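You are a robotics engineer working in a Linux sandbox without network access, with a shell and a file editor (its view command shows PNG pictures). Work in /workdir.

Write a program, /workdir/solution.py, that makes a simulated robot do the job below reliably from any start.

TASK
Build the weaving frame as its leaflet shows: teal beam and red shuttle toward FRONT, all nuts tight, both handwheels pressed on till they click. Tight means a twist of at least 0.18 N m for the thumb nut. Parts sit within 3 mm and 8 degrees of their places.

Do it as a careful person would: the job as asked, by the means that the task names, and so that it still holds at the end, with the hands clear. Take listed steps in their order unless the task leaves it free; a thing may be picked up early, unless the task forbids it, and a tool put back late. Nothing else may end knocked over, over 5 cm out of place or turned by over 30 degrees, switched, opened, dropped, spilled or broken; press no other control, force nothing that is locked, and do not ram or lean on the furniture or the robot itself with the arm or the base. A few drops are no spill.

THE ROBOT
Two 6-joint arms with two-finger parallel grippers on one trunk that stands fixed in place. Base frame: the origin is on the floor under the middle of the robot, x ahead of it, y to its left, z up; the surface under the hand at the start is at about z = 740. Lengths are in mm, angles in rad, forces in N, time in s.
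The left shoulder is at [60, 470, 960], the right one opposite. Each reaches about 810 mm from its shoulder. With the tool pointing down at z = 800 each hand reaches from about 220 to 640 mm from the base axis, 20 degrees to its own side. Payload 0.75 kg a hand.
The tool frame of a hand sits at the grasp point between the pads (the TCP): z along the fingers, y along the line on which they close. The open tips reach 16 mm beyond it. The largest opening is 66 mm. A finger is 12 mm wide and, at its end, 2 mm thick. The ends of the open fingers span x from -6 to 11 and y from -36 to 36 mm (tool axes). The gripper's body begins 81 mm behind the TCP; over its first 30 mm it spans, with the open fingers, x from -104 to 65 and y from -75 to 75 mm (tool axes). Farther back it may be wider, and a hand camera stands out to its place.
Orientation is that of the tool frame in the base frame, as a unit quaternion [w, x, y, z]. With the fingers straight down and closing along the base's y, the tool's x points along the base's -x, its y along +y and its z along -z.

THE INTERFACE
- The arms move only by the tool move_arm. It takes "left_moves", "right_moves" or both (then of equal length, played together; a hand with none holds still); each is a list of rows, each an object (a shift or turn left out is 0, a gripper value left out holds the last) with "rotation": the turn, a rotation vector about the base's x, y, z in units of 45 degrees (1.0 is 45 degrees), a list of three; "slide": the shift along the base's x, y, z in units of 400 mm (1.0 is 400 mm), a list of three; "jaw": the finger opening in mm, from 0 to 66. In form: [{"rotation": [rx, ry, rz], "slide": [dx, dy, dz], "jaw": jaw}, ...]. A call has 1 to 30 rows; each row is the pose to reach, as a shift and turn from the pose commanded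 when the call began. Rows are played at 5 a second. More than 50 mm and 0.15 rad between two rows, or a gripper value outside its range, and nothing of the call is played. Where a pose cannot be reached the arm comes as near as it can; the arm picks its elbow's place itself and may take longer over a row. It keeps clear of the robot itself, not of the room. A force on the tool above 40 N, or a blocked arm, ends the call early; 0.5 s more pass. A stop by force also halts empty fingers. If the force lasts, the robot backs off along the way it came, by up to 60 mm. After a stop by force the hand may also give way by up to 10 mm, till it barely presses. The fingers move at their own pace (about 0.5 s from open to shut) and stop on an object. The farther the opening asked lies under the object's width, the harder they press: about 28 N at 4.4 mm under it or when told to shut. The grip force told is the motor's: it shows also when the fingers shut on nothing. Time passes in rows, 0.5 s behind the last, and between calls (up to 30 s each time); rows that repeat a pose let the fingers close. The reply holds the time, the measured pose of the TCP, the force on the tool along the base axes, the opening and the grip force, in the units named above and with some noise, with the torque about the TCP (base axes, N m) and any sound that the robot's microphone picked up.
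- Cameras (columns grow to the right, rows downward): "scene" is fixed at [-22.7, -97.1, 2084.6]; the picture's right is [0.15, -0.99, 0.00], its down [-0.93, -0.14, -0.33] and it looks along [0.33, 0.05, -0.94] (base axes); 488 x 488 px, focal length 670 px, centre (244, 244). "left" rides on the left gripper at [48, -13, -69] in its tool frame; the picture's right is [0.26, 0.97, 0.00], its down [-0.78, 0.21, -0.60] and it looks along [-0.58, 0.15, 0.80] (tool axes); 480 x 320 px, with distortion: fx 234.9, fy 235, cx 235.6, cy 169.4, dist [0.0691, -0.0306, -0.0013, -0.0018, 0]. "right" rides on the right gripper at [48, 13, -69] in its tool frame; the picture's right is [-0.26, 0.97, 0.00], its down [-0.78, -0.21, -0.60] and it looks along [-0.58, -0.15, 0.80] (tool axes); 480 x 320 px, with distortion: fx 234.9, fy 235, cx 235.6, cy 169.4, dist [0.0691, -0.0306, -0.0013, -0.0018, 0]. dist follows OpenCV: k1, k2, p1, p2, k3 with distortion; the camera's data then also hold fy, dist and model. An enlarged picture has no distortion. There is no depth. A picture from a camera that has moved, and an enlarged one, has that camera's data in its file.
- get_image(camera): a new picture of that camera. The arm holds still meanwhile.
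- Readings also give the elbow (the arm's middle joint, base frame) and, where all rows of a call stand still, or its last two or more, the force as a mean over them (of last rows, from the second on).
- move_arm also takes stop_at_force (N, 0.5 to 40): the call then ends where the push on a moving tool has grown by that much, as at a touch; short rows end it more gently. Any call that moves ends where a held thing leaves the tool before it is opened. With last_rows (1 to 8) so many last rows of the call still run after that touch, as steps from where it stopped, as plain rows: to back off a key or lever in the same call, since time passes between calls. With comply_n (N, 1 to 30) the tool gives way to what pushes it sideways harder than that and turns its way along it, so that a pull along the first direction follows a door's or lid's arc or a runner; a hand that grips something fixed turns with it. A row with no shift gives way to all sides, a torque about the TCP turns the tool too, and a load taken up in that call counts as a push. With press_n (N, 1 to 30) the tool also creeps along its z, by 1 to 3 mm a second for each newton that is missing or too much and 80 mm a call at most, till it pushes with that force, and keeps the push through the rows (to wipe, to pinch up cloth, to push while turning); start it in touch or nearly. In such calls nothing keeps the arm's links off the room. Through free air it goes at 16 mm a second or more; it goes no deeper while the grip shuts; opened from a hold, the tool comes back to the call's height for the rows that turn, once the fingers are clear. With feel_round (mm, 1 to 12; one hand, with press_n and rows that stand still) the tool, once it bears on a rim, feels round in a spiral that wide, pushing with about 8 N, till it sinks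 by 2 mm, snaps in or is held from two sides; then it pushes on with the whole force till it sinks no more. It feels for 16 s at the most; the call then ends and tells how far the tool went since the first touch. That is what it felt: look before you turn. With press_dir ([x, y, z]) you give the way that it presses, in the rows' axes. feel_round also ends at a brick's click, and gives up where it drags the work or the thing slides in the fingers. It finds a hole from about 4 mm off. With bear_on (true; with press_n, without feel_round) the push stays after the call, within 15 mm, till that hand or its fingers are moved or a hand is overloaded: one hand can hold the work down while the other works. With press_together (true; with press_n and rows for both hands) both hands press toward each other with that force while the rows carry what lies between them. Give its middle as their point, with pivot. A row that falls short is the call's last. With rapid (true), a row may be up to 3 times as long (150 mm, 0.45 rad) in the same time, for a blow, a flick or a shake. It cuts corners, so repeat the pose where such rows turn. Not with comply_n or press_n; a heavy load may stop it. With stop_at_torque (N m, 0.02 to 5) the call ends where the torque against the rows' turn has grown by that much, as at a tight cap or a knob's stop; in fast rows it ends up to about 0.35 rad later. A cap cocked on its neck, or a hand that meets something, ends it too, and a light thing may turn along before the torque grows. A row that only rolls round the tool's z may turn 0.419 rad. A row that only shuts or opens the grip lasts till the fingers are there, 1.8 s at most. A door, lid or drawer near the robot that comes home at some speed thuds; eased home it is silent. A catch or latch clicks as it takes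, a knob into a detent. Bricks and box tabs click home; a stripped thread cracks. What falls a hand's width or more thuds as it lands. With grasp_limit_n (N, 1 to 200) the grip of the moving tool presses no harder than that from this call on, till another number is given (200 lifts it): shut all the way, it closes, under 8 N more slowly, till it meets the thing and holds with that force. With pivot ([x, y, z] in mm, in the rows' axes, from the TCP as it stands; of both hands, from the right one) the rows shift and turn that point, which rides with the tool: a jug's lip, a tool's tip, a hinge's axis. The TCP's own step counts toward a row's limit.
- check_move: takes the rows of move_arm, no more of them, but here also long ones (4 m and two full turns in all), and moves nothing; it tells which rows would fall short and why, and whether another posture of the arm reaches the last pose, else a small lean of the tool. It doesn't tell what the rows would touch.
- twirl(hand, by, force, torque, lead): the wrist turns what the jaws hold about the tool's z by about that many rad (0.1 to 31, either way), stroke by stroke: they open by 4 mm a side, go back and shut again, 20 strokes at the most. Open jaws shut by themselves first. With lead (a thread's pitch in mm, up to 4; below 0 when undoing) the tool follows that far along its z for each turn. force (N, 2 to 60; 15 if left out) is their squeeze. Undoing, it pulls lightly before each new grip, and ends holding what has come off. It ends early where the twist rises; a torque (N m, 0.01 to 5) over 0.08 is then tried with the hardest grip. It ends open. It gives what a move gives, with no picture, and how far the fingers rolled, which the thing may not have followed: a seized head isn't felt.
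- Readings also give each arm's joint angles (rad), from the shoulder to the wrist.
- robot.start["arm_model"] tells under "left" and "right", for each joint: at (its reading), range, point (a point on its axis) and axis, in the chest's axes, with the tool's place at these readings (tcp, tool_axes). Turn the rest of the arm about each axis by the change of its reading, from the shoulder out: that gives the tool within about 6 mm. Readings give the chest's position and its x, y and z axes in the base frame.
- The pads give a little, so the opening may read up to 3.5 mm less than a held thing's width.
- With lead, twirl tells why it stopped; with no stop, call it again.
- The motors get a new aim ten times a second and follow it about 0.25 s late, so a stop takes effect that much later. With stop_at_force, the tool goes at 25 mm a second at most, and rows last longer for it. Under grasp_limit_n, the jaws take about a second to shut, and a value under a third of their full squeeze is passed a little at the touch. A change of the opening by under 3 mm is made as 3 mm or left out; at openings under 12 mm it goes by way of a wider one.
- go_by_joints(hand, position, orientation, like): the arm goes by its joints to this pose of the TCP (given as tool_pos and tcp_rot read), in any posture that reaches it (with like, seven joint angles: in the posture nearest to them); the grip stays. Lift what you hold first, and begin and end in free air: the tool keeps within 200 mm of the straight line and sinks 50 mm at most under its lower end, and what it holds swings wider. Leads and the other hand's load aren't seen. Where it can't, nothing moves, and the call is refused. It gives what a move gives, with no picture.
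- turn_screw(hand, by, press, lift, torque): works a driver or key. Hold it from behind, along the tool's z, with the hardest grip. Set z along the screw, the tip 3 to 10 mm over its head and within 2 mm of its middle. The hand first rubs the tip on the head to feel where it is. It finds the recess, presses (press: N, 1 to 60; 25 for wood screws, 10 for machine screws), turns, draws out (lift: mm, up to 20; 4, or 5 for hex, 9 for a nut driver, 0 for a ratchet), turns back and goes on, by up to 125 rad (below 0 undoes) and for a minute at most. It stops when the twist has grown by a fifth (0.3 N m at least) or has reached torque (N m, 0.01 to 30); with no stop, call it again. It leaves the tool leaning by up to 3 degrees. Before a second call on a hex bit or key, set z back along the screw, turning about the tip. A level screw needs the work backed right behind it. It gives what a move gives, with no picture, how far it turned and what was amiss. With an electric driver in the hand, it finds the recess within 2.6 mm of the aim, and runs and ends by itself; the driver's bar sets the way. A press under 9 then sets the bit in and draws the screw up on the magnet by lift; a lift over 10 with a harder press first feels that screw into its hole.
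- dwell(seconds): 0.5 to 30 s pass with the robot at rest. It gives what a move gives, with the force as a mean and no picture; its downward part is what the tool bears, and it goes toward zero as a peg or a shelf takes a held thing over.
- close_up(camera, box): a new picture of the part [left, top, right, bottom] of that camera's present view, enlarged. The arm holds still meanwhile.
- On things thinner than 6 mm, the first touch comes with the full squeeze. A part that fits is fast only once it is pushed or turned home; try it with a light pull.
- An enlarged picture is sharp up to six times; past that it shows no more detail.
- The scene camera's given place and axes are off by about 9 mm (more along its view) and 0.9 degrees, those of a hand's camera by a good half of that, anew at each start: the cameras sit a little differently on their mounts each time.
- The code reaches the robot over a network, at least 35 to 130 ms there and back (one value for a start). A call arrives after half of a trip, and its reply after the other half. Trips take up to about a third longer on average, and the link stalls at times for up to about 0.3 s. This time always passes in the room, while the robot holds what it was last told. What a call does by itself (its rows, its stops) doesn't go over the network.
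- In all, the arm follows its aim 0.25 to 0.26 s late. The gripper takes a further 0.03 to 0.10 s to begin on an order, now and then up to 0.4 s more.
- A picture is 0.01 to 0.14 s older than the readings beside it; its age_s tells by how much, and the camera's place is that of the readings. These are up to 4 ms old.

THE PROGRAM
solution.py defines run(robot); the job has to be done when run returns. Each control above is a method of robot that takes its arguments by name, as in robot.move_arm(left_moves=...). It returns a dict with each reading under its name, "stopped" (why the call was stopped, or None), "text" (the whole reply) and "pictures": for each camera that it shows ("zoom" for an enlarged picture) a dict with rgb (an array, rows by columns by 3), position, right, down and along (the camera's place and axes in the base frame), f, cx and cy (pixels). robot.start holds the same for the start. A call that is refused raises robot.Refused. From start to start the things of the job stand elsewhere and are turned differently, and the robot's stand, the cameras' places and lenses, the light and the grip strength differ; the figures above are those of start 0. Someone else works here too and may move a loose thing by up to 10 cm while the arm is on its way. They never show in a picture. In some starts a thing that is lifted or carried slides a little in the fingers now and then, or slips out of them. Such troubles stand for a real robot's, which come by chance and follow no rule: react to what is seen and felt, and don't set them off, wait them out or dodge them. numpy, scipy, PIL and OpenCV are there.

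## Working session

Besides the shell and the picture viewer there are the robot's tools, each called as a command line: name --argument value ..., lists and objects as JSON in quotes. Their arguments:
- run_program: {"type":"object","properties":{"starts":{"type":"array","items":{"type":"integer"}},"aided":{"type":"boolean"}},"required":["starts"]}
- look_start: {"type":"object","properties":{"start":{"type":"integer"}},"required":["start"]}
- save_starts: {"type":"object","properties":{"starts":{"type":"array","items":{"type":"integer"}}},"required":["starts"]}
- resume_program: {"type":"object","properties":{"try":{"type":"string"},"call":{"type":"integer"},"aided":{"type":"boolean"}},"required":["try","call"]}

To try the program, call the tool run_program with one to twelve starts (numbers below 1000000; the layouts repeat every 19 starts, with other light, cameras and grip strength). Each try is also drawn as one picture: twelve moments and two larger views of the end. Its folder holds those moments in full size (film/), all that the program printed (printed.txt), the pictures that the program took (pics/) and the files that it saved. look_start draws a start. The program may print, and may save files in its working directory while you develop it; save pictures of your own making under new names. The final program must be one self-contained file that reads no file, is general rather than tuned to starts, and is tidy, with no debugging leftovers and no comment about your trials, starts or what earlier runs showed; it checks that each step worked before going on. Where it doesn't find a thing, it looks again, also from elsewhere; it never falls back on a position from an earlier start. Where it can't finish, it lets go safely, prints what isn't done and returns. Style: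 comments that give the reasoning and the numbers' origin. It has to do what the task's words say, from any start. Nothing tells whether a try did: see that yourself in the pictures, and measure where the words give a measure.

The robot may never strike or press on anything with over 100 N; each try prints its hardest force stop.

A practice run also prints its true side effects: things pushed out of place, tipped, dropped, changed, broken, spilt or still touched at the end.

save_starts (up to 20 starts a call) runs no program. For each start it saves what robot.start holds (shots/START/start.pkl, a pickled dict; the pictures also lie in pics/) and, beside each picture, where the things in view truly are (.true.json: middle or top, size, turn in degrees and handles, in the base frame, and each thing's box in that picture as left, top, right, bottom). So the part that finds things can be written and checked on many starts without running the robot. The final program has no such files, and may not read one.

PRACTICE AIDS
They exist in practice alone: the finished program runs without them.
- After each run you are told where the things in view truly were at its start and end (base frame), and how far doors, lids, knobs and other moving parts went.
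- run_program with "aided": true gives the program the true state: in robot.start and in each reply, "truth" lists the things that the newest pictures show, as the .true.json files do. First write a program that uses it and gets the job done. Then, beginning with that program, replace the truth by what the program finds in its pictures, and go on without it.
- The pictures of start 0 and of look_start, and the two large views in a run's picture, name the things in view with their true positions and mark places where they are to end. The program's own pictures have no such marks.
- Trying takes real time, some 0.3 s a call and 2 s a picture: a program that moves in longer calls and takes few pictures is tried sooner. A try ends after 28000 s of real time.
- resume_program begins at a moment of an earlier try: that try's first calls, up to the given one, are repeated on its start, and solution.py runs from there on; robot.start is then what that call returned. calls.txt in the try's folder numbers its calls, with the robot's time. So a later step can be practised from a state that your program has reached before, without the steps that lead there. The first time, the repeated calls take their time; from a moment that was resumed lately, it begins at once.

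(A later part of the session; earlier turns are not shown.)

```bash
cd /workdir; cat src/k_handling.py
```

```text
# ======================================================================================
# Taking parts, setting them down and putting them in.
# ======================================================================================

FRAME_SEEN = 0.6  # from afar; a frame that is off along its long edges reaches 0.5
BEARING = 7.0  # N upward; in free air the reading stays within 4 N
# The heights over its seat at which a part can catch on the frame: on the studs' tips, on
# the sides' tops with its shoulders, and on the rims of its slots.
CATCHES = {"side": (66,), "teal beam": (27, 20), "cream beam": (27, 20), "cap": (21, 6),
           "nut": (9,), "heddle": (34, 27), "shuttle": (20, 12), "shed stick": (20, 12)}
# A part that stays lower than this, even when rubbed about, is past its catches: it binds, or a
# finger bears on something. Let go, it drops. Lifted, a side would take the frame up with it.
DROPS = {"side": 54, "teal beam": 8, "cream beam": 8}
# A slat's middle hangs so far below its ends, and has 1 mm of play between the sides. If it is
# off by more, a shoulder goes down the slot and stays on its floor.
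SLATS, BEAMS = {"heddle": 6, "shuttle": 8, "shed stick": 8}, ("teal beam", "cream beam")
SLAT_DOWN = 1.4  # with only one end down, the hand may be as little as 2 mm too high
LONG = (*SLATS, *BEAMS)
# Degrees by which a load may have swung about the tool's axes. A nut's tilt hardly shows, and its
# weight has no lever to swing it. A slat lies flat between the pads.
SWINGS = {"nut": (0.5, 0.7, 1.0), **dict.fromkeys(SLATS, (0.02, 3.0, 0.6))}


def perches(name, place):
    """Its seat, and the poses at which a long part stays if it does not get there: on top of both
    sides, which stand 140 mm apart, or with one end on a side, with one shoulder in a slot, or
    slid so far that one end is down on the board."""
    rim = CATCHES[name][-1]
    rests = [(0, rim / 2, rim / 140)]  # shift along it, rise, tilt
    if name in SLATS:
        slope = (SIDE_HEIGHT - rim) / 100
        rests += [(2.5, SLATS[name] / 2, SLATS[name] / 140), (21, SLATS[name] - 39 * slope, slope)]
    return place @ np.array([pose(), shift(z=rim)] + [shift(y=tip * off, z=rise) @ spin(EX, tip * tilt)
                                                      for off, rise, tilt in rests for tip in (1, -1)])


def doubt_at_rest(part, mm=2.0):
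    """The longer a lying part is, the less it can be tilted from how it was last seen."""
    half, axes = (part.shape.high - part.shape.low) / 2, part.T[:3, :3]
    tilts = mm * np.minimum(1.5 * DEG, 0.6 / np.hypot(np.roll(half, 1), np.roll(half, 2)))
    spread = doubt_of(mm, mm / 2, 0, mm)
    spread[3:, 3:] += axes * tilts ** 2 @ axes.T
    return spread


def twin_like(name, T, like):
    """Of the poses that are the same as T for that part, the one nearest to another."""
    twins = GRASPS[name].twins if name in GRASPS else [pose()]
    if len(twins) > 2:  # round
        axis = unit(turn_of(twins[1]))
        return T @ spin(axis, turn_of(inverse(T) @ like) @ axis)
    return min(T @ twins, key=lambda twin: size_of(gap(twin, like))[1])


class Handling(Bench):
    def __init__(self, robot):
        super().__init__(robot)
        self.seats = [Seat(step, *seat) for step, seats in enumerate(STEPS) for seat in seats]
        self.rng = np.random.default_rng(0)
        self.grudges = collections.Counter()  # added costs of the grasps that have failed
        self.suspicions = collections.Counter()  # how often each part has been in doubt
        self.looked_into = []  # places on the mat that have seemed odd
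        self.balks = []  # the arm, the seat and the frame's pose wherever a part did not go in
        self.bad_handles = []  # places on the frame where it could not be taken

    @property
    def frame(self):
        return [self.base] + [seat.part for seat in self.seats if seat.part is not None]

    @property
    def loose(self):
        return [part for part in self.parts[1:] if part.seat is None]

    @property
    def aboard(self):
        """The loose parts that lie on the base, and go where it goes."""
        return [part for part in self.loose if part.holder is None and part.T is not None
                and (np.abs(carry(inverse(self.base.T), part.middle)[:2]) < (115, 86)).all()]

    def put_frame(self, T):
        motion = T @ inverse(self.base.T)
        for part in self.frame + self.aboard:
            part.T = motion @ part.T

    def haunts(self, name):
        """A part that is lost may have stayed at a seat to which it was brought."""
        places = [self.base.T @ shift(y=-6 * (name == "wheel")) @ seat.last_held
                  for seat in self.seats if seat.name == name and seat.tried and seat.part is None]
        if places and name in LONG:
            places = list(perches(name, places[0]))
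        return super().haunts(name) + places

    def at_seat(self, part, seat):
        """Whether a part sits in a seat; a nut may be anywhere on its stud, a wheel on its stub."""
        off = (inverse(self.base.T @ seat.T) @ part.world)[:3, 3]
        play = {"nut": EZ * np.clip(off[2], 0, 9), "wheel": EY * np.clip(off[1], -13, 0)}
        place = self.base.T @ pose(play.get(part.name, 0 * EZ)) @ seat.T
        return apart(part.shape, part.world, twin_like(part.name, place, part.world)) < 4

    def put_in(self, part, seat):
        part.seat, seat.part, seat.done = seat, part, part.name != "nut"
        if seat.done:
            part.T = twin_like(part.name, self.base.T @ seat.T, part.T)

    def unseat(self, part):
        if part.seat is not None:
            part.seat.part, part.seat.done, part.seat = None, False, None

    def measure(self, group, views, spread, tries=12, enough=ENOUGH):
        """Fits a group of things in the views; if they show poorly, then also from poses
        round about. Returns whether they showed."""
        start = [thing.world for thing in group]
        best = (-np.inf, 0, start)
        for k in range(tries + 1):
            wide = spread * (4 if k else 1)
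            off = self.rng.multivariate_normal(np.zeros(6), wide) * min(k, 0.5 + k / 8)
            motion = nudge(start[0], off) @ inverse(start[0])
            poses, _, merit = fit(group, views, self.things, wide, (6.0, 3.0, 1.5),
                                  [motion @ T for T in start], start=start[0])
            if len(group) == 1:
                poses[0] = twin_like(group[0].name, poses[0], start[0])
            # An unlikely pose has to agree with the pictures clearly better than a likely one.
            off = gap(start[0], poses[0])
            score = merit - 0.04 * (k > 0) - min(0.008 * off @ np.linalg.solve(spread, off), 0.12)
            best = max(best, (score, merit, poses), key=lambda entry: entry[0])
            if best[1] > SURE - 0.02 * k:
                break
        log('  measure', group[0].name, len(group), 'tries', k, best[1], gap(start[0], best[2][0]) * [1, 1, 1, 1e3, 1e3, 1e3])  #DEV
        if best[1] > enough:
            for thing, T in zip(group, best[2]):
                thing.T = T if thing.holder is None else inverse(thing.holder.tool) @ T
        return best[1] > enough

    def measure_load(self, arm, views, doubt=1.0, enough=ENOUGH):
        """A held part may slide between the fingers and swing about their closing line; else
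        they keep it in their middle and square to their faces. Returns whether it showed."""
        part, before, axes = arm.load, arm.load.T, arm.tool[:3, :3]
        grasp = GRASPS[part.name].poses[part.grasp] @ pose(PINCH)
        slipped = gap(pose(PINCH), part.T @ grasp) * (1, 0, 1, 0, 1, 0)
        part.T = nudge(pose(PINCH), slipped) @ inverse(grasp)
        lever = part.world[:3, 3] - carry(arm.tool, PINCH)
        slopes = np.block([[axes, np.cross(axes.T, lever).T], [np.zeros((3, 3)), axes]])
        swings = SWINGS.get(part.name, (1.5, 3.0, 1.0))
        spread = slopes @ np.diag(np.r_[1.5, 0.5, 1.5, np.array(swings) * DEG] ** 2) @ slopes.T
        if not self.measure([part], views, spread * doubt ** 2, int(12 * doubt ** 2), enough):
            part.T = before
            return False
        part.grasp, twin = GRASPS[part.name].nearest(inverse(part.T), part.grasp)
        part.T = part.T @ twin
        return True

    def check_load(self, arm, views, enough=ENOUGH):
        if not self.measure_load(arm, views, enough=enough):
            raise Trouble(f"the {arm.load.name} does not show in the hand", arm.load)

    def measure_frame(self, view):
        """From close by, many of the frame's edges are wood on wood and do not show."""
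        return self.measure(self.frame, [view], doubt_of(0.7, 0.15, 0.04, 0.3), 0, enough=0.4)

    def find_frame(self, *arms):
        """Steps back for a view of the whole frame, and searches for it if it has moved."""
        last, views = self.base.T, []
        riders = [(part, inverse(last) @ part.T) for part in self.frame[1:]]
        rest = [thing for thing in self.things if thing not in self.frame + self.aboard]
        for distance, heading in ((240, None), (300, 45), (300, -45), (380, 0)):
            for arm in arms or self.nearest_arms(self.base.middle):
                view = self.view_of(arm, self.base.middle, distance, heading)
                if view is not None:
                    views.append(view)
                    break
            else:
                continue
            best = try_at(self.base, last, views, rest, 1, riders)
            if best[0] < FRAME_SEEN:
                places = [shift(x, y) @ last for x, y in itertools.product((-26, 0, 26), repeat=2)]
                places += [T for T in likely_places("base", views, rest, self.heights(self.parts), 2)
                           if T[:3, 0] @ last[:3, 0] > 0]
                for rough in (1.8, 1):
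                    tries = sorted((try_at(self.base, T, views, rest, rough, riders) for T in places),
                                   key=lambda pair: -pair[0])
                    best, places = tries[0], [T for _, T in tries[:3]]
            log('  frame', best[0], gap(last, best[1]) * [1, 1, 1, 1e3, 1e3, 1e3])  #DEV
            if best[0] > (FRAME_SEEN if len(views) < 3 else ENOUGH):
                self.put_frame(flat(*best[1][:2, 3], 0, yaw_of(best[1])))
                self.measure_frame(view)
                return
        raise Trouble("the frame is not to be found", self.base)

    def check_mat(self, view):
        """Someone else may have put a part where the mat is taken to be bare."""
        taken = cv2.dilate(np.uint8(covered(view, view.stage(self.things))), np.ones((15, 15))) > 0
        red, _, blue = cv2.split(cv2.GaussianBlur(view.rgb, (0, 0), 1.2))
        # In deep shade the mat is no longer blue, but it does not turn warm.
        odd = covered(view, [(Thing("mat's top", MAT_TOP), pose())]) & ~taken & (red > 1.05 * blue + 8)
        spots = on_level(view, np.argwhere(cv2.erode(np.uint8(odd), np.ones((7, 7))))[:, ::-1], 0.0)
        for place in self.looked_into:
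            spots = spots[np.linalg.norm(spots - place, axis=1) > 30]
        area = (view.depth(spots) ** 2).sum() / view.f ** 2
        log('  odd', area)  #DEV
        if area > 200:  # mm², two fifths of a nut
            self.looked_into.append(spots[np.linalg.norm(spots - np.median(spots, 0), axis=1).argmin()])
            raise Trouble("something unknown lies on the mat", place=self.looked_into[-1])

    def reach_for(self, arm, thing, grasp):
        """Brings the open fingers down round a thing that was just measured. The shoulder
        sticks and then slips, now and then too far; then the hand comes in anew."""
        goal = thing.T @ grasp
        for within in (2.5, 3.0, 4.0):
            arm.line(backed_off(goal, 25), backed_off(goal, 9), pace=14)
            for off in (5, 1.3, 0.3, 0.3):
                if off > 1 or size_of(gap(arm.tool @ pose(PINCH), goal @ pose(PINCH)))[0] > 1.3:
                    arm.steer(backed_off(goal, off), PINCH)
            miss = carry(inverse(goal) @ arm.tool, PINCH) - PINCH
            log('  reached', miss)  #DEV
            if np.linalg.norm(miss) < within:
                return
        raise Trouble(f"the fingers did not get round the {thing.name}", thing)

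    def take(self, move):
        arm, part = move.arm, move.part
        part.T = planned = part.T @ move.twin
        opening = squeeze((part.T @ move.grasp)[None], move.width, self.heights([part]))[1][0]
        self.travel(arm, arm.model.joints(backed_off(part.T @ move.grasp, HOVER)), opening)
        view = arm.look()
        if not self.measure([part], [view], doubt_at_rest(part)):
            raise Trouble(f"the {part.name} is not where it was", part)
        self.check_mat(view)
        if apart(part.shape, planned, part.T) > 6:
            raise Trouble(f"the {part.name} lies otherwise than planned for")
        self.reach_for(arm, part, move.grasp)
        lying = inverse(arm.tool) @ part.T
        arm.grip(0)
        log('  gripped', arm.opening, move.width)  #DEV
        # The tips may come down on the shuttle's yarn, which is 4.5 mm thicker than its wood.
        if not -4.5 < arm.opening - move.width < 3 + 3 * (part.name == "shuttle"):
            raise Trouble(f"the fingers shut to {arm.opening} mm on the {part.name}", part)
        part.T, part.grasp, part.holder, arm.load = lying, move.number, arm, part
        if not (part.name == "wheel" and move.seat is not None and self.at_seat(part, move.seat)):
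            arm.line(shift(z=35) @ arm.tool, pace=12)
            self.check_load(arm, [arm.look()])

    def release(self, arm, opening):
        part = arm.load
        if part is not None:
            part.T, part.holder, arm.load = part.world, None, None
        arm.grip(max(opening, arm.opening + 4.5))

    def let_go(self, arm, opening):
        self.release(arm, opening)
        arm.line(backed_off(arm.tool, 12), backed_off(arm.tool, HOVER), pace=12)

    def best_twin(self, arm, goal, back=np.zeros(3)):
        """The twin of a goal that suits the load as it lies in the hand, and the opening with
        which to let go there. The load comes from so far back."""
        part, grasps = arm.load, GRASPS[arm.load.name]
        goals, heights = goal @ grasps.twins, self.heights()
        tools = goals @ inverse(part.T)
        for judged in (tools, goals @ grasps.poses[part.grasp]):
            cost, openings = squeeze(judged, grasps.widths[part.grasp], heights)
            cost += np.maximum(strain(arm, judged), strain(arm, pose(back) @ judged))
            cost += 0.1 * np.abs(arm.model.joints(tools) - arm.q).max(1)
            cost[~(bearable(arm, tools, heights) & bearable(arm, pose(back) @ tools, heights))] = np.inf
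            if part.name == "nut":  # the first stroke has to be long enough to start the thread
                cost -= 0.3 * arm.side * arm.model.joints(tools)[:, 5]
            if np.isfinite(cost.min()):
                return goals[cost.argmin()], openings[cost.argmin()]
        raise Trouble(f"as it lies in the hand, the {part.name} cannot be set down as planned")

    def lower(self, arm, goal, point, end, stride=2.5):
        """Steers the load down till a point of it is at that height over its goal, or till it
        bears on something. Returns the height at which it stays."""
        at, target = carry(arm.load.T, point), carry(goal, point)
        off = carry(arm.tool, at) - target
        owed = 0.0  # how far the arm has fallen behind; friction alone accounts for up to 8 mm
        for _ in range(60):
            if off[2] < end + 0.5 or arm.force[2] > BEARING or owed > (11 if arm.force[2] > 3 else 20):
                break
            step = min(stride / max(np.linalg.norm(off[:2]), 1), off[2] - end + 0.7)
            arm.steer(shift(z=off[2] - step) @ goal @ inverse(arm.load.T), at)
            before, off = off, carry(arm.tool, at) - target
            owed = max(owed + 0.8 * step - (before - off)[2], 0)
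        log('  lowered', off[2], 'of', end, 'owed', owed, gap(arm.load.world, goal) * [1, 1, 1, 1e3, 1e3, 1e3], arm.force)  #DEV
        return off[2]

    def park(self, move):
        arm, part = move.arm, move.part
        goal, opening = self.best_twin(arm, move.goal)
        self.travel(arm, arm.model.joints(shift(z=30) @ goal @ inverse(part.T)))
        view = arm.look()
        self.measure_load(arm, [view])
        self.check_mat(view)
        goal = twin_like(part.name, goal, part.world)
        arm.line(shift(z=4) @ goal @ inverse(part.T), pace=12)
        self.lower(arm, goal, part.shape.middle, 0.5)
        self.let_go(arm, opening)
        part.T = goal if part.name in LONG else lay(part.name, part.T, self.heights([part]))
        if not self.measure([part], [arm.look()], doubt_at_rest(part, 2.5)):
            raise Trouble(f"the {part.name} is not where it was set down", part)

    def watch(self, arm, goal):
        """A hand's camera sees a slat that it holds only edge-on, so the other one comes to
        look at it from the side, where nothing hides its goal. Returns whether it could."""
        other, tool = arm.other, goal @ inverse(arm.load.T)
        q, poses, _ = self.side_views(other, arm.load, shift(z=12) @ goal,
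                                      [(Thing("body", BODY), tool), arm.riders(tool)[0]])
        free = (other.off_other_arm(q) > 130) & (other.off_other(poses, other.outline()) > 60)
        log('  watch', free.sum())  #DEV
        if free.any():
            self.travel(other, q[free][0], WIDEST, alone=False)
        return free.any()

    def measure_both(self, arm, watched):
        """Measures the frame and the load over it. Returns whether the frame showed."""
        views = [arm.other.look()] if watched else []
        views.append(arm.look())
        shows = [self.measure_frame(view) for view in views]
        if watched and all(shows):
            # The cameras differ by half a millimetre; the frame brings them to agree.
            seen = fit(self.frame, views[:1], self.things, doubt_of(0.7, 0.3, 0.04, 0.3), (3.0, 1.5))
            views[0].T = self.base.T @ inverse(seen[0][0]) @ views[0].T
        # Against the frame, wood shows poorly, and the fit of a slat strays to other long edges;
        # so it has to be clearly better than no change.
        still = fit([arm.load], views, self.things, doubt_of(0.2, 0.2, 0.05, 0.1), (2.5, 1.5))[2]
        if arm.load.name in SLATS and still > 0.25:
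            self.measure_load(arm, views, enough=max(still + 0.04, 0.42))
        else:
            self.check_load(arm, views, 0.38)
        if arm.load.name in SLATS and watched and still < SURE:
            self.find_ends(arm, views)
        return any(shows)

    def find_ends(self, arm, views):
        """A slat's long edges agree even if it has slid along them; its ends add 0.1 at the most."""
        part = arm.load
        fits = [fit([part], views, self.things, doubt_of(2, 1, 1, 0.5), (6.0, 3.0, 1.5),
                    [part.world @ shift(y=off)]) for off in (0, -5, 5, -10, 10)]
        poses, _, merit = max(fits, key=lambda result: result[2])
        log('  ends', [round(f[2], 2) for f in fits], gap(part.world, poses[0]) * [1, 1, 1, 1e3, 1e3, 1e3])  #DEV
        if merit > max(fits[0][2] + 0.06, 0.62):
            part.T = inverse(arm.tool) @ poses[0]

    def hover(self, arm, goal, height):
        """Takes the load straight up to a height over its goal, and only then squares it."""
        part = arm.load
        tool = shift(z=height) @ goal @ inverse(part.T)
        bottom, floor = (carry(T, part.shape.corners)[:, 2].min() for T in (part.world, goal))
        low = bottom - floor
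        if low < height:
            arm.line(shift(z=height + 5 - low) @ arm.tool, pace=10)
        arm.line(shift(z=5) @ tool, tool, pace=12)
        if size_of(gap(arm.tool, tool))[0] > 8 and arm.home_in(shift(z=3) @ tool, 4) > 8:
            raise Trouble(f"the {arm.name} arm does not get the {part.name} over its place")

    def guided(self, part, goal):
        """Past a catch the frame itself guides a part, and knows better than the cameras. The
        goal, moved to where the part is in the ways that are settled."""
        off, axes = gap(goal, part.world), self.base.T[:3, :3]
        passed = [catch > off[2] + 2.5 for catch in CATCHES[part.name]]
        settled = (passed[-1] or passed[0] and part.name == "cap",
                   passed[0] and part.name not in SLATS, False)
        aside = axes @ (np.clip(off[:3] @ axes, -4, 4) * settled)
        return nudge(goal, np.r_[aside, 0, 0, np.clip(off[5], -0.05, 0.05) * passed[-1]])

    def slide_in(self, arm, goal):
        """A slat that stands on a shoulder has swung in the fingers till its other end is down.
        Slides it to and fro, farther each time, till it drops or its low shoulder strikes a side;
        there it swings back about that end. Returns its height."""
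        part, along, stops = arm.load, self.base.T[:3, 1], []
        start, lever = carry(arm.tool, PINCH), carry(inverse(part.T), PINCH)[2] / STUD_Y

        def state():
            return (carry(arm.tool, PINCH) - start) @ along, part.world[2, 3] - goal[2, 3]

        for mark in (6, -8, 9, -10):  # 20 mm off its seat, an end would leave its slot
            place, height = state()
            if height < SLAT_DOWN:
                break
            if arm.slide(PINCH, (mark - place) * along, height - 1):
                place, height = state()
                stops.append((np.sign(mark), place))
                arm.slide(PINCH, -np.sign(mark) * max(height, 0.5) * lever * along, height - 1)
            # Held fast both ways, it is between the sides, and only a finger bears on something.
            if any(way != other and abs(a - b) < 3
                   for (way, a), (other, b) in itertools.combinations(stops, 2)):
                return 0.0
            self.lower(arm, shift(z=-state()[1]) @ part.world, np.zeros(3), 0, 2.0)
        return state()[1]

    def sink(self, arm, goal, depth):
        """Lowers the load to a height over its goal, feeling for the way where it catches.
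        Returns whether it got there. The hand's height tells, however the load has swung."""
        part = arm.load
        for _ in range(4):
            height = self.lower(arm, self.guided(part, goal), np.zeros(3), depth, 2.0)
            if part.name in SLATS and depth == 0 and height < SLATS[part.name] + 2:
                return self.slide_in(arm, goal) < SLAT_DOWN
            if height < max(depth + 1.5, 2.5):
                return True
            # A nut sinks too little to be felt, and what is jammed only needs a small shake.
            if part.name == "nut" or not arm.feel_in(part.T[:3, 3], -EZ, 1 / max(part.shape.radius, 45),
                                                     1 if height < DROPS.get(part.name, 0) - 2 else 3):
                break
        return False

    def insert(self, move):
        """Lowers the load into its seat, with a look after each place where it can catch.
        Returns the opening with which to let go, and the arm that has the better view."""
        arm, part, seat = move.arm, move.part, move.seat
        catches, floor = CATCHES[part.name], LET_GO["nut"] * (part.name == "nut")
        goal, opening = self.best_twin(arm, self.base.T @ seat.last_held)
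        place = shift(z=-LET_GO.get(part.name, 0)) @ inverse(self.base.T) @ goal
        over = shift(z=catches[0] + 20) @ place @ inverse(part.T)
        self.travel(arm, arm.model.joints(self.base.T @ over))
        watched, stalled, failures = False, False, 0
        for peck in range(24):
            if not watched and (failures == 3 or peck == 0 and part.name in SLATS):
                watched = self.watch(arm, self.base.T @ place)
            # The hand and its load may hide nearly all of the frame.
            shows = self.measure_both(arm, watched)
            if not shows and peck == 0:
                self.find_frame(arm)
                self.travel(arm, arm.model.joints(self.base.T @ over))
                watched = watched and self.watch(arm, self.base.T @ place)
                shows = self.measure_both(arm, watched)
            if not shows and watched:
                raise Trouble("the frame is not where it was", self.base)
            goal = twin_like(part.name, self.base.T @ place, part.world)
            goal = nudge(goal, _LOG.get('inject', np.zeros(6)))  #DEV
            height = part.world[2, 3] - goal[2, 3]
            tilted = apart(part.shape, part.world, shift(z=height) @ self.guided(part, goal)) > 3
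            if part.name in LONG:  # with both ends in their slots, it cannot go astray
                tilted &= height + STUD_Y * abs(part.world[2, 1]) > catches[-1] - 2
            log('  peck', peck, 'height', height, tilted, gap(part.world, goal) * [1, 1, 1, 1e3, 1e3, 1e3])  #DEV
            if part.name == "nut" and height < floor + 1.5 and not tilted:
                return opening, arm
            if part.name in SLATS and apart(part.shape, part.world, goal) < 2.5:
                return opening, arm.other if watched else arm
            if peck == 0 or tilted or stalled:
                failures += peck > 0
                if failures > 8:
                    break
                # What the cameras cannot tell is found by trying to the side, spread evenly.
                aside = 0.6 * np.sqrt(failures) * np.exp(2.4j * failures)
                goal = shift(aside.real, aside.imag) @ goal
                tool = shift(z=floor) @ goal @ inverse(part.T)
                if not bearable(arm, tool[None], self.heights())[0]:
                    raise Trouble(f"the {part.name} has turned too far in the fingers", part)
                height = catches[0] + 7
                self.hover(arm, goal, height)
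            depth = max([catch - 4.5 for catch in catches if catch < height + 2.5], default=0)
            free = 4 + SLATS.get(part.name, 0)  # down to here, nothing is in its way
            if depth == 0 and height > free + 6:
                arm.line(shift(z=free) @ self.guided(part, goal) @ inverse(part.T), pace=8)
            # A long part that keeps catching with one end is put in by feel alone.
            if depth < floor + 3 or failures > 1 and part.name in LONG:
                depth = floor
            stalled = not self.sink(arm, goal, depth)
            # A cap that stays 6 mm high is taken to stand on its tongue, the first three times.
            drops = part.world[2, 3] - goal[2, 3] < DROPS.get(part.name, 8 * (failures > 2))
            if depth == 0 and not stalled or stalled and drops and part.name != "nut":
                return opening, arm.other if watched else arm
        raise Trouble(f"the {part.name} does not go in", part)

    def sits(self, part, seat, views):
        """Whether these views show a part in a seat."""
        part.T = goal = twin_like(part.name, self.base.T @ seat.T, part.T)
        if part.name in LONG:
            # Its long edges agree in part even when it is perched; so those poses compete.
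            poses, spread = perches(part.name, goal), doubt_of(1.2, 0.8, 0.3, 0.8)
            merits = np.array([[fit([part], [view], self.things, spread, (3.0, 1.5), [T])[2]
                                for T in poses] for view in views])
            seated, *others = merits.sum(0)
            part.T = poses[merits.sum(0).argmax()]
            log('  SEATED?', part.name, merits.round(2).tolist())  #DEV
            return merits[:, 0].max() > 0.42 and seated > max(others) + 0.16 - 0.04 * len(views)
        shows = self.measure([part], views, doubt_at_rest(part, 1.2) + doubt_of(0, 1.3, 0, 0))
        log('  SEATED?', part.name, shows, apart(part.shape, part.T, goal), gap(goal, part.T) * [1, 1, 1, 1e3, 1e3, 1e3])  #DEV
        if not (shows and apart(part.shape, part.T, goal) < 4):
            return False
        part.T = goal
        return True

    def confirm(self, arm, part, seat):
        """Looks whether a part that was let go sits in its seat: from where an arm is, if one
        is given, and from elsewhere if need be."""
        long, views = part.name in LONG, []
        for k, heading in enumerate((None,) * (arm is not None) + (60, -60, 0)):
            if k == 1 + long:  # the frame itself may have been moved
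                self.find_frame()
            if heading is None:
                view = arm.look()
            elif long:
                view = self.look_across(part, views)
            else:
                view = self.look_at(part.middle, 150, heading)
            if view is not None:
                self.measure_frame(view)
                views = views + [view] if long else [view]
                if self.sits(part, seat, views):
                    if part.seat is None:
                        self.put_in(part, seat)
                    return
        self.unseat(part)
        raise Trouble(f"the {part.name} does not sit in its place", part)
```

```bash
cd /workdir; cat src/n_job.py src/m_dragging.py
```

```text
# ======================================================================================
# The job: the leaflet's steps in their order, and carrying on when one goes wrong.
# ======================================================================================

PATIENCE = 12  # so many steps may fail with no further part getting done


class Job(Dragging):
    def __init__(self, robot):
        super().__init__(robot)
        self.settled = False  # whether the frame stands where it is to stand for the next part

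    def places_for(self, part, heights, count):
        """Parking places. They stay the same from plan to plan, so that a relay keeps to its way.
        The base's board serves only if nothing will be built round the part meanwhile."""
        due = [seat.name for seat in self.due]
        board = self.base.T if part.name in due and due != ["side", "side"] else None
        return parking_places(part.name, heights, board, np.random.default_rng(self.failures), count)

    @property
    def due(self):
        """The seats of the present step that are not done."""
        waiting = [seat for seat in self.seats if not seat.done]
        return [seat for seat in waiting if seat.step == waiting[0].step]

    def best_move(self, relays):
        """The cheapest move toward a due seat, or None. A part in the hand comes first, and
        parts near the frame are used up early, since they hem it in."""
        held = [part for part in self.loose if part.holder is not None]
        moves, places = [], {}
        for part in held or self.loose:
            seats = [seat for seat in self.due if seat.name == part.name and seat.part is None]
            seats = [seat for seat in seats if self.at_seat(part, seat)] or seats
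            if not seats:
                continue
            if relays and part.name not in places:
                places[part.name] = self.places_for(part, self.heights(), 50)
            move = plan_move(self, part, seats, *places.get(part.name, ()))
            moves += [move] * bool(np.isfinite(move.cost))
        return min(moves, default=None, key=lambda move: move.cost + np.linalg.norm(
            move.part.middle - self.base.middle) / 400)

    def clearing_move(self, part, tracks=()):
        """The cheapest move that parks a part away from the frame's tracks, or None."""
        swept = [(self.base.shape, T) for track in tracks for T in track]
        places, prices = self.places_for(part, self.heights([part], swept), 60)
        if not places:
            return None
        prices += [max(280 - abs(T[1, 3]), 0) / 100 for T in places]
        move = plan_move(self, part, [], places, prices)
        return move if np.isfinite(move.cost) else None

    def carry_out(self, move):
        arm, part, seat = move.arm, move.part, move.seat
        log('MOVE', part.name, arm.name, move.cost, 'to', seat.T[:2, 3] if seat else move.goal[:3, 3], 'lean', move.grasp[:3, 2])  #DEV
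        self.grudges[part, arm, move.number] += 0.5  # should the move fail, another is tried
        if part.holder is None:
            self.take(move)
        if seat is None:
            self.park(move)
        else:
            seat.tried = True
            self.balks.append((arm, seat, self.base.T))
            self.fit_in(move)
            self.balks.pop()
        self.grudges[part, arm, move.number] -= 0.5

    def fit_in(self, move):
        if move.part.name == "wheel":
            return self.push_on(move)
        opening, witness = self.insert(move)
        if move.part.name == "nut":
            return self.start_nut(move.arm, move.seat)
        self.let_go(move.arm, opening)
        self.confirm(witness, move.part, move.seat)

    def serves_at(self, T, blockers):
        """Whether a due seat can be served with the frame there and those parts out of the way."""
        kept = [part.T for part in self.parts]
        self.put_frame(T)
        for part in blockers:
            part.T = self.spare_pose(part)
        serves = bool(self.best_move(False) or self.best_move(True))
        for part, T in zip(self.parts, kept):
            part.T = T
        return serves

    def spare_pose(self, part):
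        """A stand-in for the place where a part will be parked: by the nearer front corner."""
        return shift(*(np.array([-120, np.copysign(320, part.middle[1])]) - part.middle[:2])) @ part.T

    def make_way(self, stuck=(), thorough=False):
        """No part can go straight to its seat: relays one, clears the way or drags the frame."""
        planner, relay = DragPlanner(self, stuck, 1 if thorough else BERTH), self.best_move(True)
        # A drag ends some 4 mm and 2 degrees off its plan.
        errors = [np.zeros(6)] if thorough else [np.r_[4, 0, 0, 0, 0, yaw] for yaw in both(2 * DEG)]
        for stand in planner.stands(90 if thorough else 30):
            blockers = [part for k, part in enumerate(planner.movable) if stand.blockers & 2 << k]
            if not stand.legs:
                if relay is not None:
                    break
                continue
            heights = self.heights(self.frame + self.aboard + blockers)
            grips = [planner.grip_for(leg, heights) for leg in stand.legs]
            if None in grips or not all(self.serves_at(nudge(stand.T, error), blockers)
                                        for error in errors):
                continue
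            tracks = [planner.track(leg) for leg in stand.legs]
            log('PLAN', [(round(t[-1, 0, 3]), round(t[-1, 1, 3]), round(yaw_of(t[-1]) / DEG)) for t in tracks], [p.name for p in blockers], stand.score)  #DEV
            if not blockers:
                self.settled = len(tracks) == 1
                return self.drag(*grips[0], tracks[0])
            move = next(filter(None, (self.clearing_move(part, tracks) for part in blockers)), None)
            return self.carry_out(move) if move else self.make_way((*stuck, *blockers), thorough)
        if relay is not None:
            self.settled = True
            return self.carry_out(relay)
        if not thorough:
            return self.make_way(stuck, True)
        # A part that seems out of reach may lie otherwise than it is taken to.
        parts = [part for part in self.loose if any(seat.name == part.name for seat in self.due)]
        part = parts[self.failures // 2 % len(parts)]
        raise Trouble(f"no way to bring the {part.name} to its place", part)

    def advance(self):
        for seat in self.due:
            if seat.part is not None:
                return self.tighten(seat)
        move = self.best_move(False) or self.settled and self.best_move(True)
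        self.settled = bool(move) and move.seat is None
        return self.carry_out(move) if move else self.make_way()

    def withdraw(self, arm):
        """Frees a hand that is down among the parts, and takes it up. Returns the place
        where it lost its load, if it did."""
        arm.ease()
        if np.linalg.norm(arm.force) > 8:
            arm.sense()
            arm.ease()
        part, place = arm.load, None
        if part is not None and arm.opening < GRASPS[part.name].widths[part.grasp] - 4.5:
            place = part.middle * (1, 1, 0)
            part.T = part.holder = arm.load = None
        elif part is not None and part.name == "side" and any(
                (np.abs(carry(inverse(self.base.T @ seat.T), part.world[:3, 3])) < (5, 5, 54)).all()
                for seat in self.due):
            self.release(arm, 0)  # deep on its studs, it would take the frame up with it
        for k in range(3):
            if self.heights().clear(arm.tool[None], arm.outline(), 12.0)[0]:
                break
            if arm.load is None and k == 0:
                arm.grip(arm.opening + 8)
            arm.home_in(backed_off(arm.tool, HOVER), 8, 2)
        return place

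    def take_stock(self, place, suspect=None):
        """Looks whether the parts round a place are where they were; those that are not, and a
        loose one that keeps giving trouble, count as lost. Returns the view."""
        view = self.look_at(place, 210)
        for part in self.parts[1:]:
            doubted = part is suspect or part.seat is None and part.T is not None and (
                np.linalg.norm((part.middle - place)[:2]) < 130)
            if not doubted or part.holder is not None or part.T is None:
                continue
            lost = (part is suspect and part.seat is None
                    and (part.name == "cap" or self.suspicions[part] > 1))
            if not lost and not (view and self.measure([part], [view], doubt_at_rest(part), 6)):
                close = part.name != "cap" and self.look_at(part.middle, 170, 45)
                lost = not (close and self.measure([part], [close], doubt_of(3, 3, 6, 6), 30))
            if lost:
                self.unseat(part)
                part.T = None
        return view

    def recover(self, trouble):
        """Gets the hands clear and brings what is known of the bench up to date."""
        place, suspect = trouble.place, trouble.suspect
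        for arm in sorted(self.arms, key=lambda arm: arm.load is None):
            lost = self.withdraw(arm)
            place = place if lost is None else lost
        self.find_frame()
        if suspect is not None and suspect.T is not None and suspect is not self.base:
            self.suspicions[suspect] += 1
            if suspect.holder is None:
                place = suspect.middle
            elif not self.find_load(suspect.holder) or self.suspicions[suspect] % 2 == 0:
                self.put_down(suspect.holder)  # a new grasp may do better
        if place is None and self.aboard:  # what lies on the frame is apt to shift
            place = self.aboard[0].middle
        view = None if place is None else self.take_stock(place, suspect)
        self.find_all(self.parts, [view] * (view is not None), place)
        for part in self.frame[1:]:
            if not self.at_seat(part, part.seat):
                self.unseat(part)
        for part, seat in itertools.product(self.loose, self.due):
            # A wheel counts only once it has been heard to click.
            if (part.name == seat.name != "wheel" and part.holder is None and seat.part is None
                    and self.at_seat(part, seat)):
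                self.put_in(part, seat)

    def find_load(self, arm):
        """Looks for a part that has swung far in the fingers, against a plain background."""
        self.rest(arm)
        return self.measure_load(arm, [arm.look()], 2.5)

    def inspect(self):
        """A last look at every part in its seat, from nearer by where it does not show."""
        self.find_frame()
        views = [self.look_at(self.base.middle + EZ * 30, 220, heading) for heading in (-50, 50)]
        views = [view for view in views if view is not None]
        for seat in self.seats:
            if not self.sits(seat.part, seat, views):
                self.confirm(None, seat.part, seat)

    def build(self):
        """Returns whether the frame was finished."""
        trouble, most_done, patience = None, 0, PATIENCE
        for _ in range(200):
            try:
                if not self.surveyed:
                    self.survey()
                elif trouble is not None:
                    self.recover(trouble)
                trouble = None
                checkpoint(self)  #DEV
                if not self.due:
                    self.inspect()
                    return True
                self.advance()
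            except (Trouble, ArithmeticError, LookupError, ValueError, self.robot.Refused) as error:
                print(f"Trouble: {error}.")
                log('TROUBLE', str(error), '' if isinstance(error, Trouble) else __import__('traceback').format_exc())  #DEV
                checkpoint(self)  #DEV
                trouble = error if isinstance(error, Trouble) else Trouble(str(error))
                self.failures += 1
                done = sum(seat.done for seat in self.seats)
                patience = PATIENCE if done > most_done else patience - 1
                most_done = max(most_done, done)
                if patience == 0:
                    break
        return False

    def stand_down(self):
        """Sets down whatever the hands hold, and takes them away from the work."""
        for arm in sorted(self.arms, key=lambda arm: arm.load is not None):
            for step in (self.withdraw, self.put_down, self.rest):
                try:
                    step(arm)
                except Trouble as error:
                    print(f"Trouble: {error}.")

    def put_down(self, arm):
        if arm.load is not None:
            move = self.clearing_move(arm.load)
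            if move is None:
                raise Trouble(f"there is no place to set the {arm.load.name} down")
            self.park(move)


def run(robot):
    job = Job(robot)
    job = Job(_Counted(robot)); _LOG['bench'] = job  #DEV
    job.unfold()
    finished = job.build()
    job.stand_down()
    undone = ", ".join(seat.name for seat in job.seats if not seat.done) or "the last check"
    log('END', finished, undone)  #DEV
    print("The weaving frame is built." if finished else f"Not done: {undone}.")

# ======================================================================================
# Sliding the frame. Some seats lie beyond either arm, the far nuts nearly always, so a
# hand takes the frame by a side and draws it over the mat. Here places on the mat are
# complex numbers, and a pose is a place and a heading of length one.
# ======================================================================================

HANDLES = [-98.0, -46.5, -15.5, 15.5, 46.5, 98.0]  # places along a side
GYRATION = 125.0  # the lever of the base's friction against turning
GRIP_LEVER = 40.0  # the grip holds 0.6 N m and the frame drags with 9 N; two thirds are used
STRIDE, STRIDES = 10.0, 14
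LEAD = 25.0  # the arm is soft: its aim has to be so far ahead before the frame follows
WRIST_REACH = 585.0  # from the shoulder, with the elbow still well bent
FOOTPRINT = np.array([115 + 86j, -115 + 86j, -115 - 97j, 115 - 97j])  # the wheels included
BERTH = 12.0  # what the frame keeps from everything: three times a drag's usual miss
# A corner sinks once its stud is over the mat's edge, and then it catches on the way back.
STUDS = np.array([complex(*corner) for corner in CORNERS])
CAUGHT = 22.0  # N; a free drag reads 17 at the most, and at 23 the mat comes along
# What a seat that comes within reach is worth, and what it costs to get there.
SEAT_WORTH, DRAG_COST, BLOCKER_COST = 3.5, 2.0, 2.5


def planar(points):
    return points[..., 0] + 1j * points[..., 1]


def spatial(places):
    return np.stack([places.real, places.imag, 0 * places.real], -1)


def on_mat(places, headings):
    """How far each stud stays from the mat's near and far edges, at these poses."""
    studs = np.asarray(places)[..., None] + np.asarray(headings)[..., None] * STUDS
< truncated lines 303-330 >
...       self.bench, self.to_base, self.inset = bench, inverse(bench.base.T), inset
        self.shoulders = np.array([arm.shoulder for arm in bench.arms])
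        self.bare = bench.heights(bench.parts)
        self.framed = bench.heights(bench.loose)
        lying = [part for part in bench.loose if part.holder is None and part not in bench.aboard]
        self.movable = [part for part in lying if part.name in PARKING and part not in stuck]
        fixed = [solid.corners for solid in SHAPES["mat"].solids[1:]]
        fixed += [carry(part.T, part.shape.corners) for part in lying if part not in self.movable]
        movable = [carry(part.T, part.shape.corners) for part in self.movable]
        # Each obstacle is a few points, marked with a bit: the first for all that is fixed.
        self.points, self.bits = [], []
        for bit, outline in [(1, c) for c in fixed] + [(2 << k, c) for k, c in enumerate(movable)]:
            box_corners = cv2.boxPoints(cv2.minAreaRect(outline[:, :2].astype(np.float32)))
            ring = planar(np.r_[box_corners, box_corners[:1]])
            for a, b in zip(ring, ring[1:]):
                some = np.linspace(a, b, 2 + int(abs(b - a) / (60 if bit == 1 else 25)))[1:]
                self.points += list(some)
                self.bits += [bit] * len(some)
        self.points, self.bits = np.array(self.points), np.array(self.bits + [1] * 3)
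        self._list_drags()
        self.seats = [(seat, self._ways_to(seat)) for seat in bench.seats if seat.part is None]

    def wrists(self, tools):
        """For tool poses in the room: the wrists' places on the base, and how far over the
        mat from a shoulder they may be."""
        points = backed_off(tools, HOVER)[:, :3, 3] - HAND * tools[:, :3, 2]
        rise = points[:, 2] - self.shoulders[0, 2]
        return planar(carry(self.to_base, points)), np.sqrt(WRIST_REACH ** 2 - rise ** 2)

    def _list_drags(self):
        self.handles, paths, wrists, reaches, spots = [], [], [], [], []
        for side in (part for part in self.bench.frame if part.name == "side"):
            heights = self.bench.heights(self.bench.loose + [side])
            for x in HANDLES:
                tools = side.T @ np.array([g[0] for g in grasps_at((x, 0, 33), EY, 20, ASLANT)])
                cost, openings = squeeze(tools, 20, heights)
                wrist, reach = self.wrists(tools)
                reach[np.isinf(cost)] = 0
                for angle, share in itertools.product(range(0, 360, 30), (-1, 0, 1)):
                    self.handles.append((self.to_base @ tools, cost, openings))
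                    spots.append(planar(carry(self.to_base @ side.T, (x, 0, 0))))
                    paths.append(drag_path(spots[-1], np.exp(1j * angle * DEG), share))
                    wrists.append(wrist[::2])
                    reaches.append(np.maximum(reach[::2], reach[1::2]))
        self.paths, self.grips, self.reaches = np.array(paths), np.array(wrists), np.array(reaches)
        self.spots = np.array(spots)

    def _ways_to(self, seat):
        """For each arm: the wrist's places, reaches and costs with which it can serve a seat."""
        bench, grasps = self.bench, GRASPS[seat.name]
        stance = bench.base.T @ seat.last_held
        tools = stance @ grasps.twins @ grasps.poses[:, None]
        setting = holds(None, seat.name, [stance], self.framed, seat.grasps)[0]
        setting += 1.5 * (1 + tools[..., 2, 2])
        parts = [part for part in bench.loose if part.name == seat.name]
        ways = []
        for arm in bench.arms:
            taking = np.full(len(tools), MOVE_COST if seat.name in PARKING else np.inf)
            for part in parts:
                if part.holder is None:
                    taking = np.minimum(taking, holds(arm, seat.name, [part.T], self.bare)[0].min(1))
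                elif part.holder is arm:
                    taking[part.grasp] = 0
            cost = (setting + taking[:, None]).ravel()
            order = np.argsort(cost)[:np.isfinite(cost).sum()]
            wrist, reach = self.wrists(tools.reshape(-1, 4, 4)[order])
            _, first = np.unique(np.round(wrist / 20), return_index=True)
            ways.append((wrist[first], reach[first], cost[order][first]))
        return ways

    def judge(self, places, headings):
        """For poses of the frame: the worth of the seats that can be served there, in their
        order, less a little for how far off the next is; and whether any can be served."""
        worth, count = np.zeros((2, len(places)))
        going = np.ones(len(places), bool)
        shoulders = (planar(self.shoulders)[:, None] - places) / headings
        for _, group in itertools.groupby(self.seats, lambda pair: pair[0].step):
            shorts = []
            for seat, ways in group:
                gain, short = np.zeros(len(places)), np.full(len(places), 400.0)
                for own, other, (wrist, reach, cost) in zip(shoulders, shoulders[::-1], ways):
                    beyond, soft = np.abs(own[:, None] - wrist) - reach, 0
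                    if seat.name == "wheel":  # the other hand, leaning, reaches 100 mm farther
                        spot = 15.5 * np.sign(seat.T[0, 3]) + STUD_Y * 1j
                        beyond = np.maximum(beyond, np.abs(other - spot)[:, None] - WRIST_REACH - 70)
                        soft = softness(planar(seat.T[:3, 3]) - own)[:, None]
                        beyond = np.maximum(beyond, 80 * (soft + 0.15 - self.bench.softest))
                    gains = SEAT_WORTH - cost + beyond.clip(-30) / -60 - 0.5 * np.maximum(soft - 3, 0)
                    gains = np.maximum(gains, 0.5) * (beyond < 0)
                    gain = np.maximum(gain, gains.max(1, initial=0))
                    short = np.minimum(short, beyond.min(1, initial=400))
                worth += gain * going
                count += (short < 0) * going
                shorts.append(np.maximum(short, 0))
            worth -= np.sum(shorts, 0) / 50 * going
            going &= np.max(shorts, 0) == 0
        return worth, count > 0

    def clearances(self, places, headings):
        """How far the frame stays from each obstacle point and each bound, at these poses."""
        points = (self.points - places[..., None]) * headings[..., None].conj()
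        points = np.maximum.reduce([points.real - FOOTPRINT[0].real, FOOTPRINT[2].real - points.real,
                                    points.imag - FOOTPRINT[0].imag, FOOTPRINT[2].imag - points.imag])
        corners = (places[..., None] + headings[..., None] * FOOTPRINT).real
        plate = self.bench.arms[0].model.stand()[0, 3] + PLATE_FRONT
        bounds = [corners.min(-1) - plate, LEAFLET - corners.max(-1),
                  on_mat(places, headings).min(-1) + BERTH - self.inset]
        return np.concatenate([points, np.stack(bounds, -1)], -1)

    def follow_on(self, stand):
        """The poses that one more drag leads to: places, headings, blockers, drags, strides."""
        places = stand.place + stand.heading * self.paths[:, 0]
        headings = stand.heading * self.paths[:, 1]
        able = np.zeros(places.shape, bool)
        for arm, shoulder in zip(self.bench.arms, planar(self.shoulders)):
            apart_ = np.abs(((shoulder - places) / headings)[..., None] - self.grips[:, None])
            within = np.logical_and.accumulate(apart_ < self.reaches[:, None], 1).any(2)
            able |= within & (arm.load is None)
        # With the tool upright, the plate keeps a hand's aim some 235 mm ahead of the robot.
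        hands = places + headings * self.spots[:, None]
        aims = spatial(hands + LEAD / STRIDE * np.diff(hands, prepend=hands[:, :1]))
        able &= carry(inverse(self.bench.arms[0].model.stand()), aims)[..., 0] > 235
        if not stand.legs:
            # The next drag shuns the handles that have just failed. A corner that has sunk can
            # be lifted back only from near by.
            for spot in self.bench.bad_handles[-2:]:
                able &= np.abs(self.spots - planar(spot))[:, None] > 10
            room = on_mat(stand.place, stand.heading)
            able &= (np.abs(self.spots - STUDS[room.argmin()])[:, None] < 85) | (room.min() > 0)
        # Where the frame has less than its berth already, it at least comes no nearer.
        least = np.minimum(self.clearances(np.array(stand.place), np.array(stand.heading)) - 0.5, BERTH)
        bits = np.ones(places.shape, int)
        fouled = self.clearances(places[able], headings[able]) < least
        bits[able] = np.bitwise_or.reduce(self.bits * fouled, -1)
        bits[:, 0] = stand.blockers
        bits = np.bitwise_or.accumulate(bits, 1)
        drags, strides = np.nonzero((bits & 1 == 0) & (np.arange(STRIDES + 1) > 2))
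        return places[drags, strides], headings[drags, strides], bits[drags, strides], drags, strides

    def stands(self, width, depth=5):
        """Poses worth going to, best first, from a beam search over drags."""
        base = self.bench.base.T
        front = [Stand(planar(base[:3, 3]), np.exp(1j * yaw_of(base)), [], 0)]
        worth, serves = self.judge(np.array([front[0].place]), np.array([front[0].heading]))
        front[0].score, front[0].serves = worth[0], serves[0]
        found = list(front)
        for level in range(1, depth + 1) if len(self.paths) else ():
            ends = [self.follow_on(stand) for stand in front]
            if not ends:
                break
            parents = np.repeat(np.arange(len(front)), [len(end[0]) for end in ends])
            places, headings, bits, drags, strides = (np.concatenate(c) for c in zip(*ends))
            cost = DRAG_COST * level + 0.02 * strides + BLOCKER_COST * sum(
                bits >> k & 1 for k in range(1, len(self.movable) + 1))
            order = thinned(places, headings, cost, 8.0)
            worth, serves = self.judge(places[order], headings[order])
            score, before, front = worth - cost[order], front, []
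            picks = thinned(places[order], headings[order], -score, 25.0)[:width]
            for k, value, good in zip(order[picks], score[picks], serves[picks]):
                parent = before[parents[k]]
                front.append(Stand(places[k], headings[k],
                                   parent.legs + [(parent, drags[k], strides[k])], bits[k]))
                front[-1].score, front[-1].serves = value, good
            found += front
        return sorted((stand for stand in found if stand.serves), key=lambda stand: -stand.score)

    def track(self, leg):
        """The base's poses along a drag."""
        stand, drag, strides = leg
        return stand.T @ np.array([flat(p.real, p.imag, 0, np.angle(h))
                                   for p, h in self.paths[drag].T[:strides + 1]])

    def grip_for(self, leg, heights):
        """The best arm, grasp (in the base's frame) and opening for a drag, or None."""
        track, (grasps, price, openings) = self.track(leg), self.handles[leg[1]]
        tools = track[:, None] @ grasps
        led = tools[-1:].copy()
        led[..., :3, 3] += LEAD / STRIDE * (tools[-1] - tools[-2])[:, :3, 3]
        tools = np.r_[tools, led].reshape(-1, 4, 4)
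        clear = heights.clear(tools, np.r_[BODY_SKIN, finger_points(38)], 6.0)
        clear[-len(grasps):] = True
        choices = []
        for arm in (arm for arm in self.bench.arms if arm.load is None):
            cost = np.where(clear, strain(arm, tools), np.inf).reshape(-1, len(grasps)).max(0) + price
            rolls = arm.model.joints(tools)[:, 5].reshape(-1, len(grasps))
            cost[np.ptp(rolls, axis=0) > np.pi] = np.inf
            choices += [(cost.min(), arm, grasps[cost.argmin()], openings[cost.argmin()])]
        best = min(choices, key=lambda choice: choice[0])
        return best[1:] if np.isfinite(best[0]) else None


def thinned(places, headings, cost, cell):
    """The cheapest pose in each cell of so many mm, cheapest first."""
    order = np.argsort(cost)
    cells = np.rint(np.c_[places.real, places.imag, 120 * np.angle(headings)][order] / cell)
    return order[np.sort(np.unique(cells @ (1e6, 1e3, 1), return_index=True)[1])]


class Dragging(Fastening):
    def drag(self, arm, grasp, opening, track):
        """Takes the frame by a side and draws it along a track of poses."""
        self.travel(arm, arm.model.joints(backed_off(self.base.T @ grasp, HOVER)), opening)
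        view = arm.look()
        if not self.measure_frame(view):
            raise Trouble("the frame is not where it was", self.base)
        self.check_mat(view)
        self.bad_handles.append(carry(grasp, PINCH))
        self.reach_for(arm, self.base, grasp)
        arm.grip(0)
        width = arm.opening
        if abs(width - 19.5) > 3:
            raise Trouble(f"the fingers shut to {width} mm on the frame", self.base)

        def hand():
            """The fingertips' place and the heading of their closing line."""
            return flat(*carry(arm.tool, PINCH), np.arctan2(arm.tool[1, 1], arm.tool[0, 1]))

        held = inverse(self.base.T) @ hand()
        marks = track @ held
        for _ in range(len(marks) + 12):
            # The aim is led on by whatever is missing to the next mark.
            misses = gap(hand(), marks)
            nearest = np.linalg.norm(misses[:, :2], axis=1).argmin()
            step = misses[min(nearest + 1, len(marks) - 1)] * (1, 1, 0, 0, 0, 1)
            pull, T = np.linalg.norm(arm.force[:2]), hand() @ inverse(held)
            log('   drag', nearest, step[[0, 1, 5]] * [1, 1, 1e3], arm.force, arm.torque[2], arm.opening, misses[0, 2])  #DEV
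            if arm.opening > width + 2 or pull > CAUGHT or np.linalg.norm(step[:2]) < 3:
                break
            # It is neither lifted nor pressed down, unless it sticks at the mat's edge.
            at_edge = on_mat(planar(T[:3, 3]), np.exp(1j * yaw_of(T))).min() < 8
            if pull > 15 and at_edge and misses[0, 2] > -5:
                step = 0.25 * step + (0, 0, 4, 0, 0, 0)
            else:
                step[2] = np.clip(0.4 * arm.force[2] - 0.4, -2, 2)
            tool = inverse(arm.bias) @ nudge(hand(), 0.9 * step) @ inverse(hand()) @ arm.tool
            change = arm.model.joints(tool) - arm.q
            if arm.spare(arm.aim + change) < -0.02 or arm.jog(change, 2)["stopped"]:
                break
        arm.ease()
        T = hand() @ inverse(held)
        self.put_frame(flat(*T[:2, 3], 0, yaw_of(T)))
        log('  dragged', gap(track[-1], self.base.T)[[0, 1, 5]] * [1, 1, 1e3])  #DEV
        self.let_go(arm, opening)
        self.measure(self.frame, [arm.look()], doubt_of(2, 0.15, 0.04, 2))
        self.find_frame(arm)
        log('  measured', gap(track[-1], self.base.T)[[0, 1, 5]] * [1, 1, 1e3])  #DEV
        missing, whole = (apart(self.base.shape, T, track[-1]) for T in (self.base.T, track[0]))
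        if missing > max(0.6 * whole, 20):
            raise Trouble("the frame does not follow the hand")
        self.bad_handles.clear()
```

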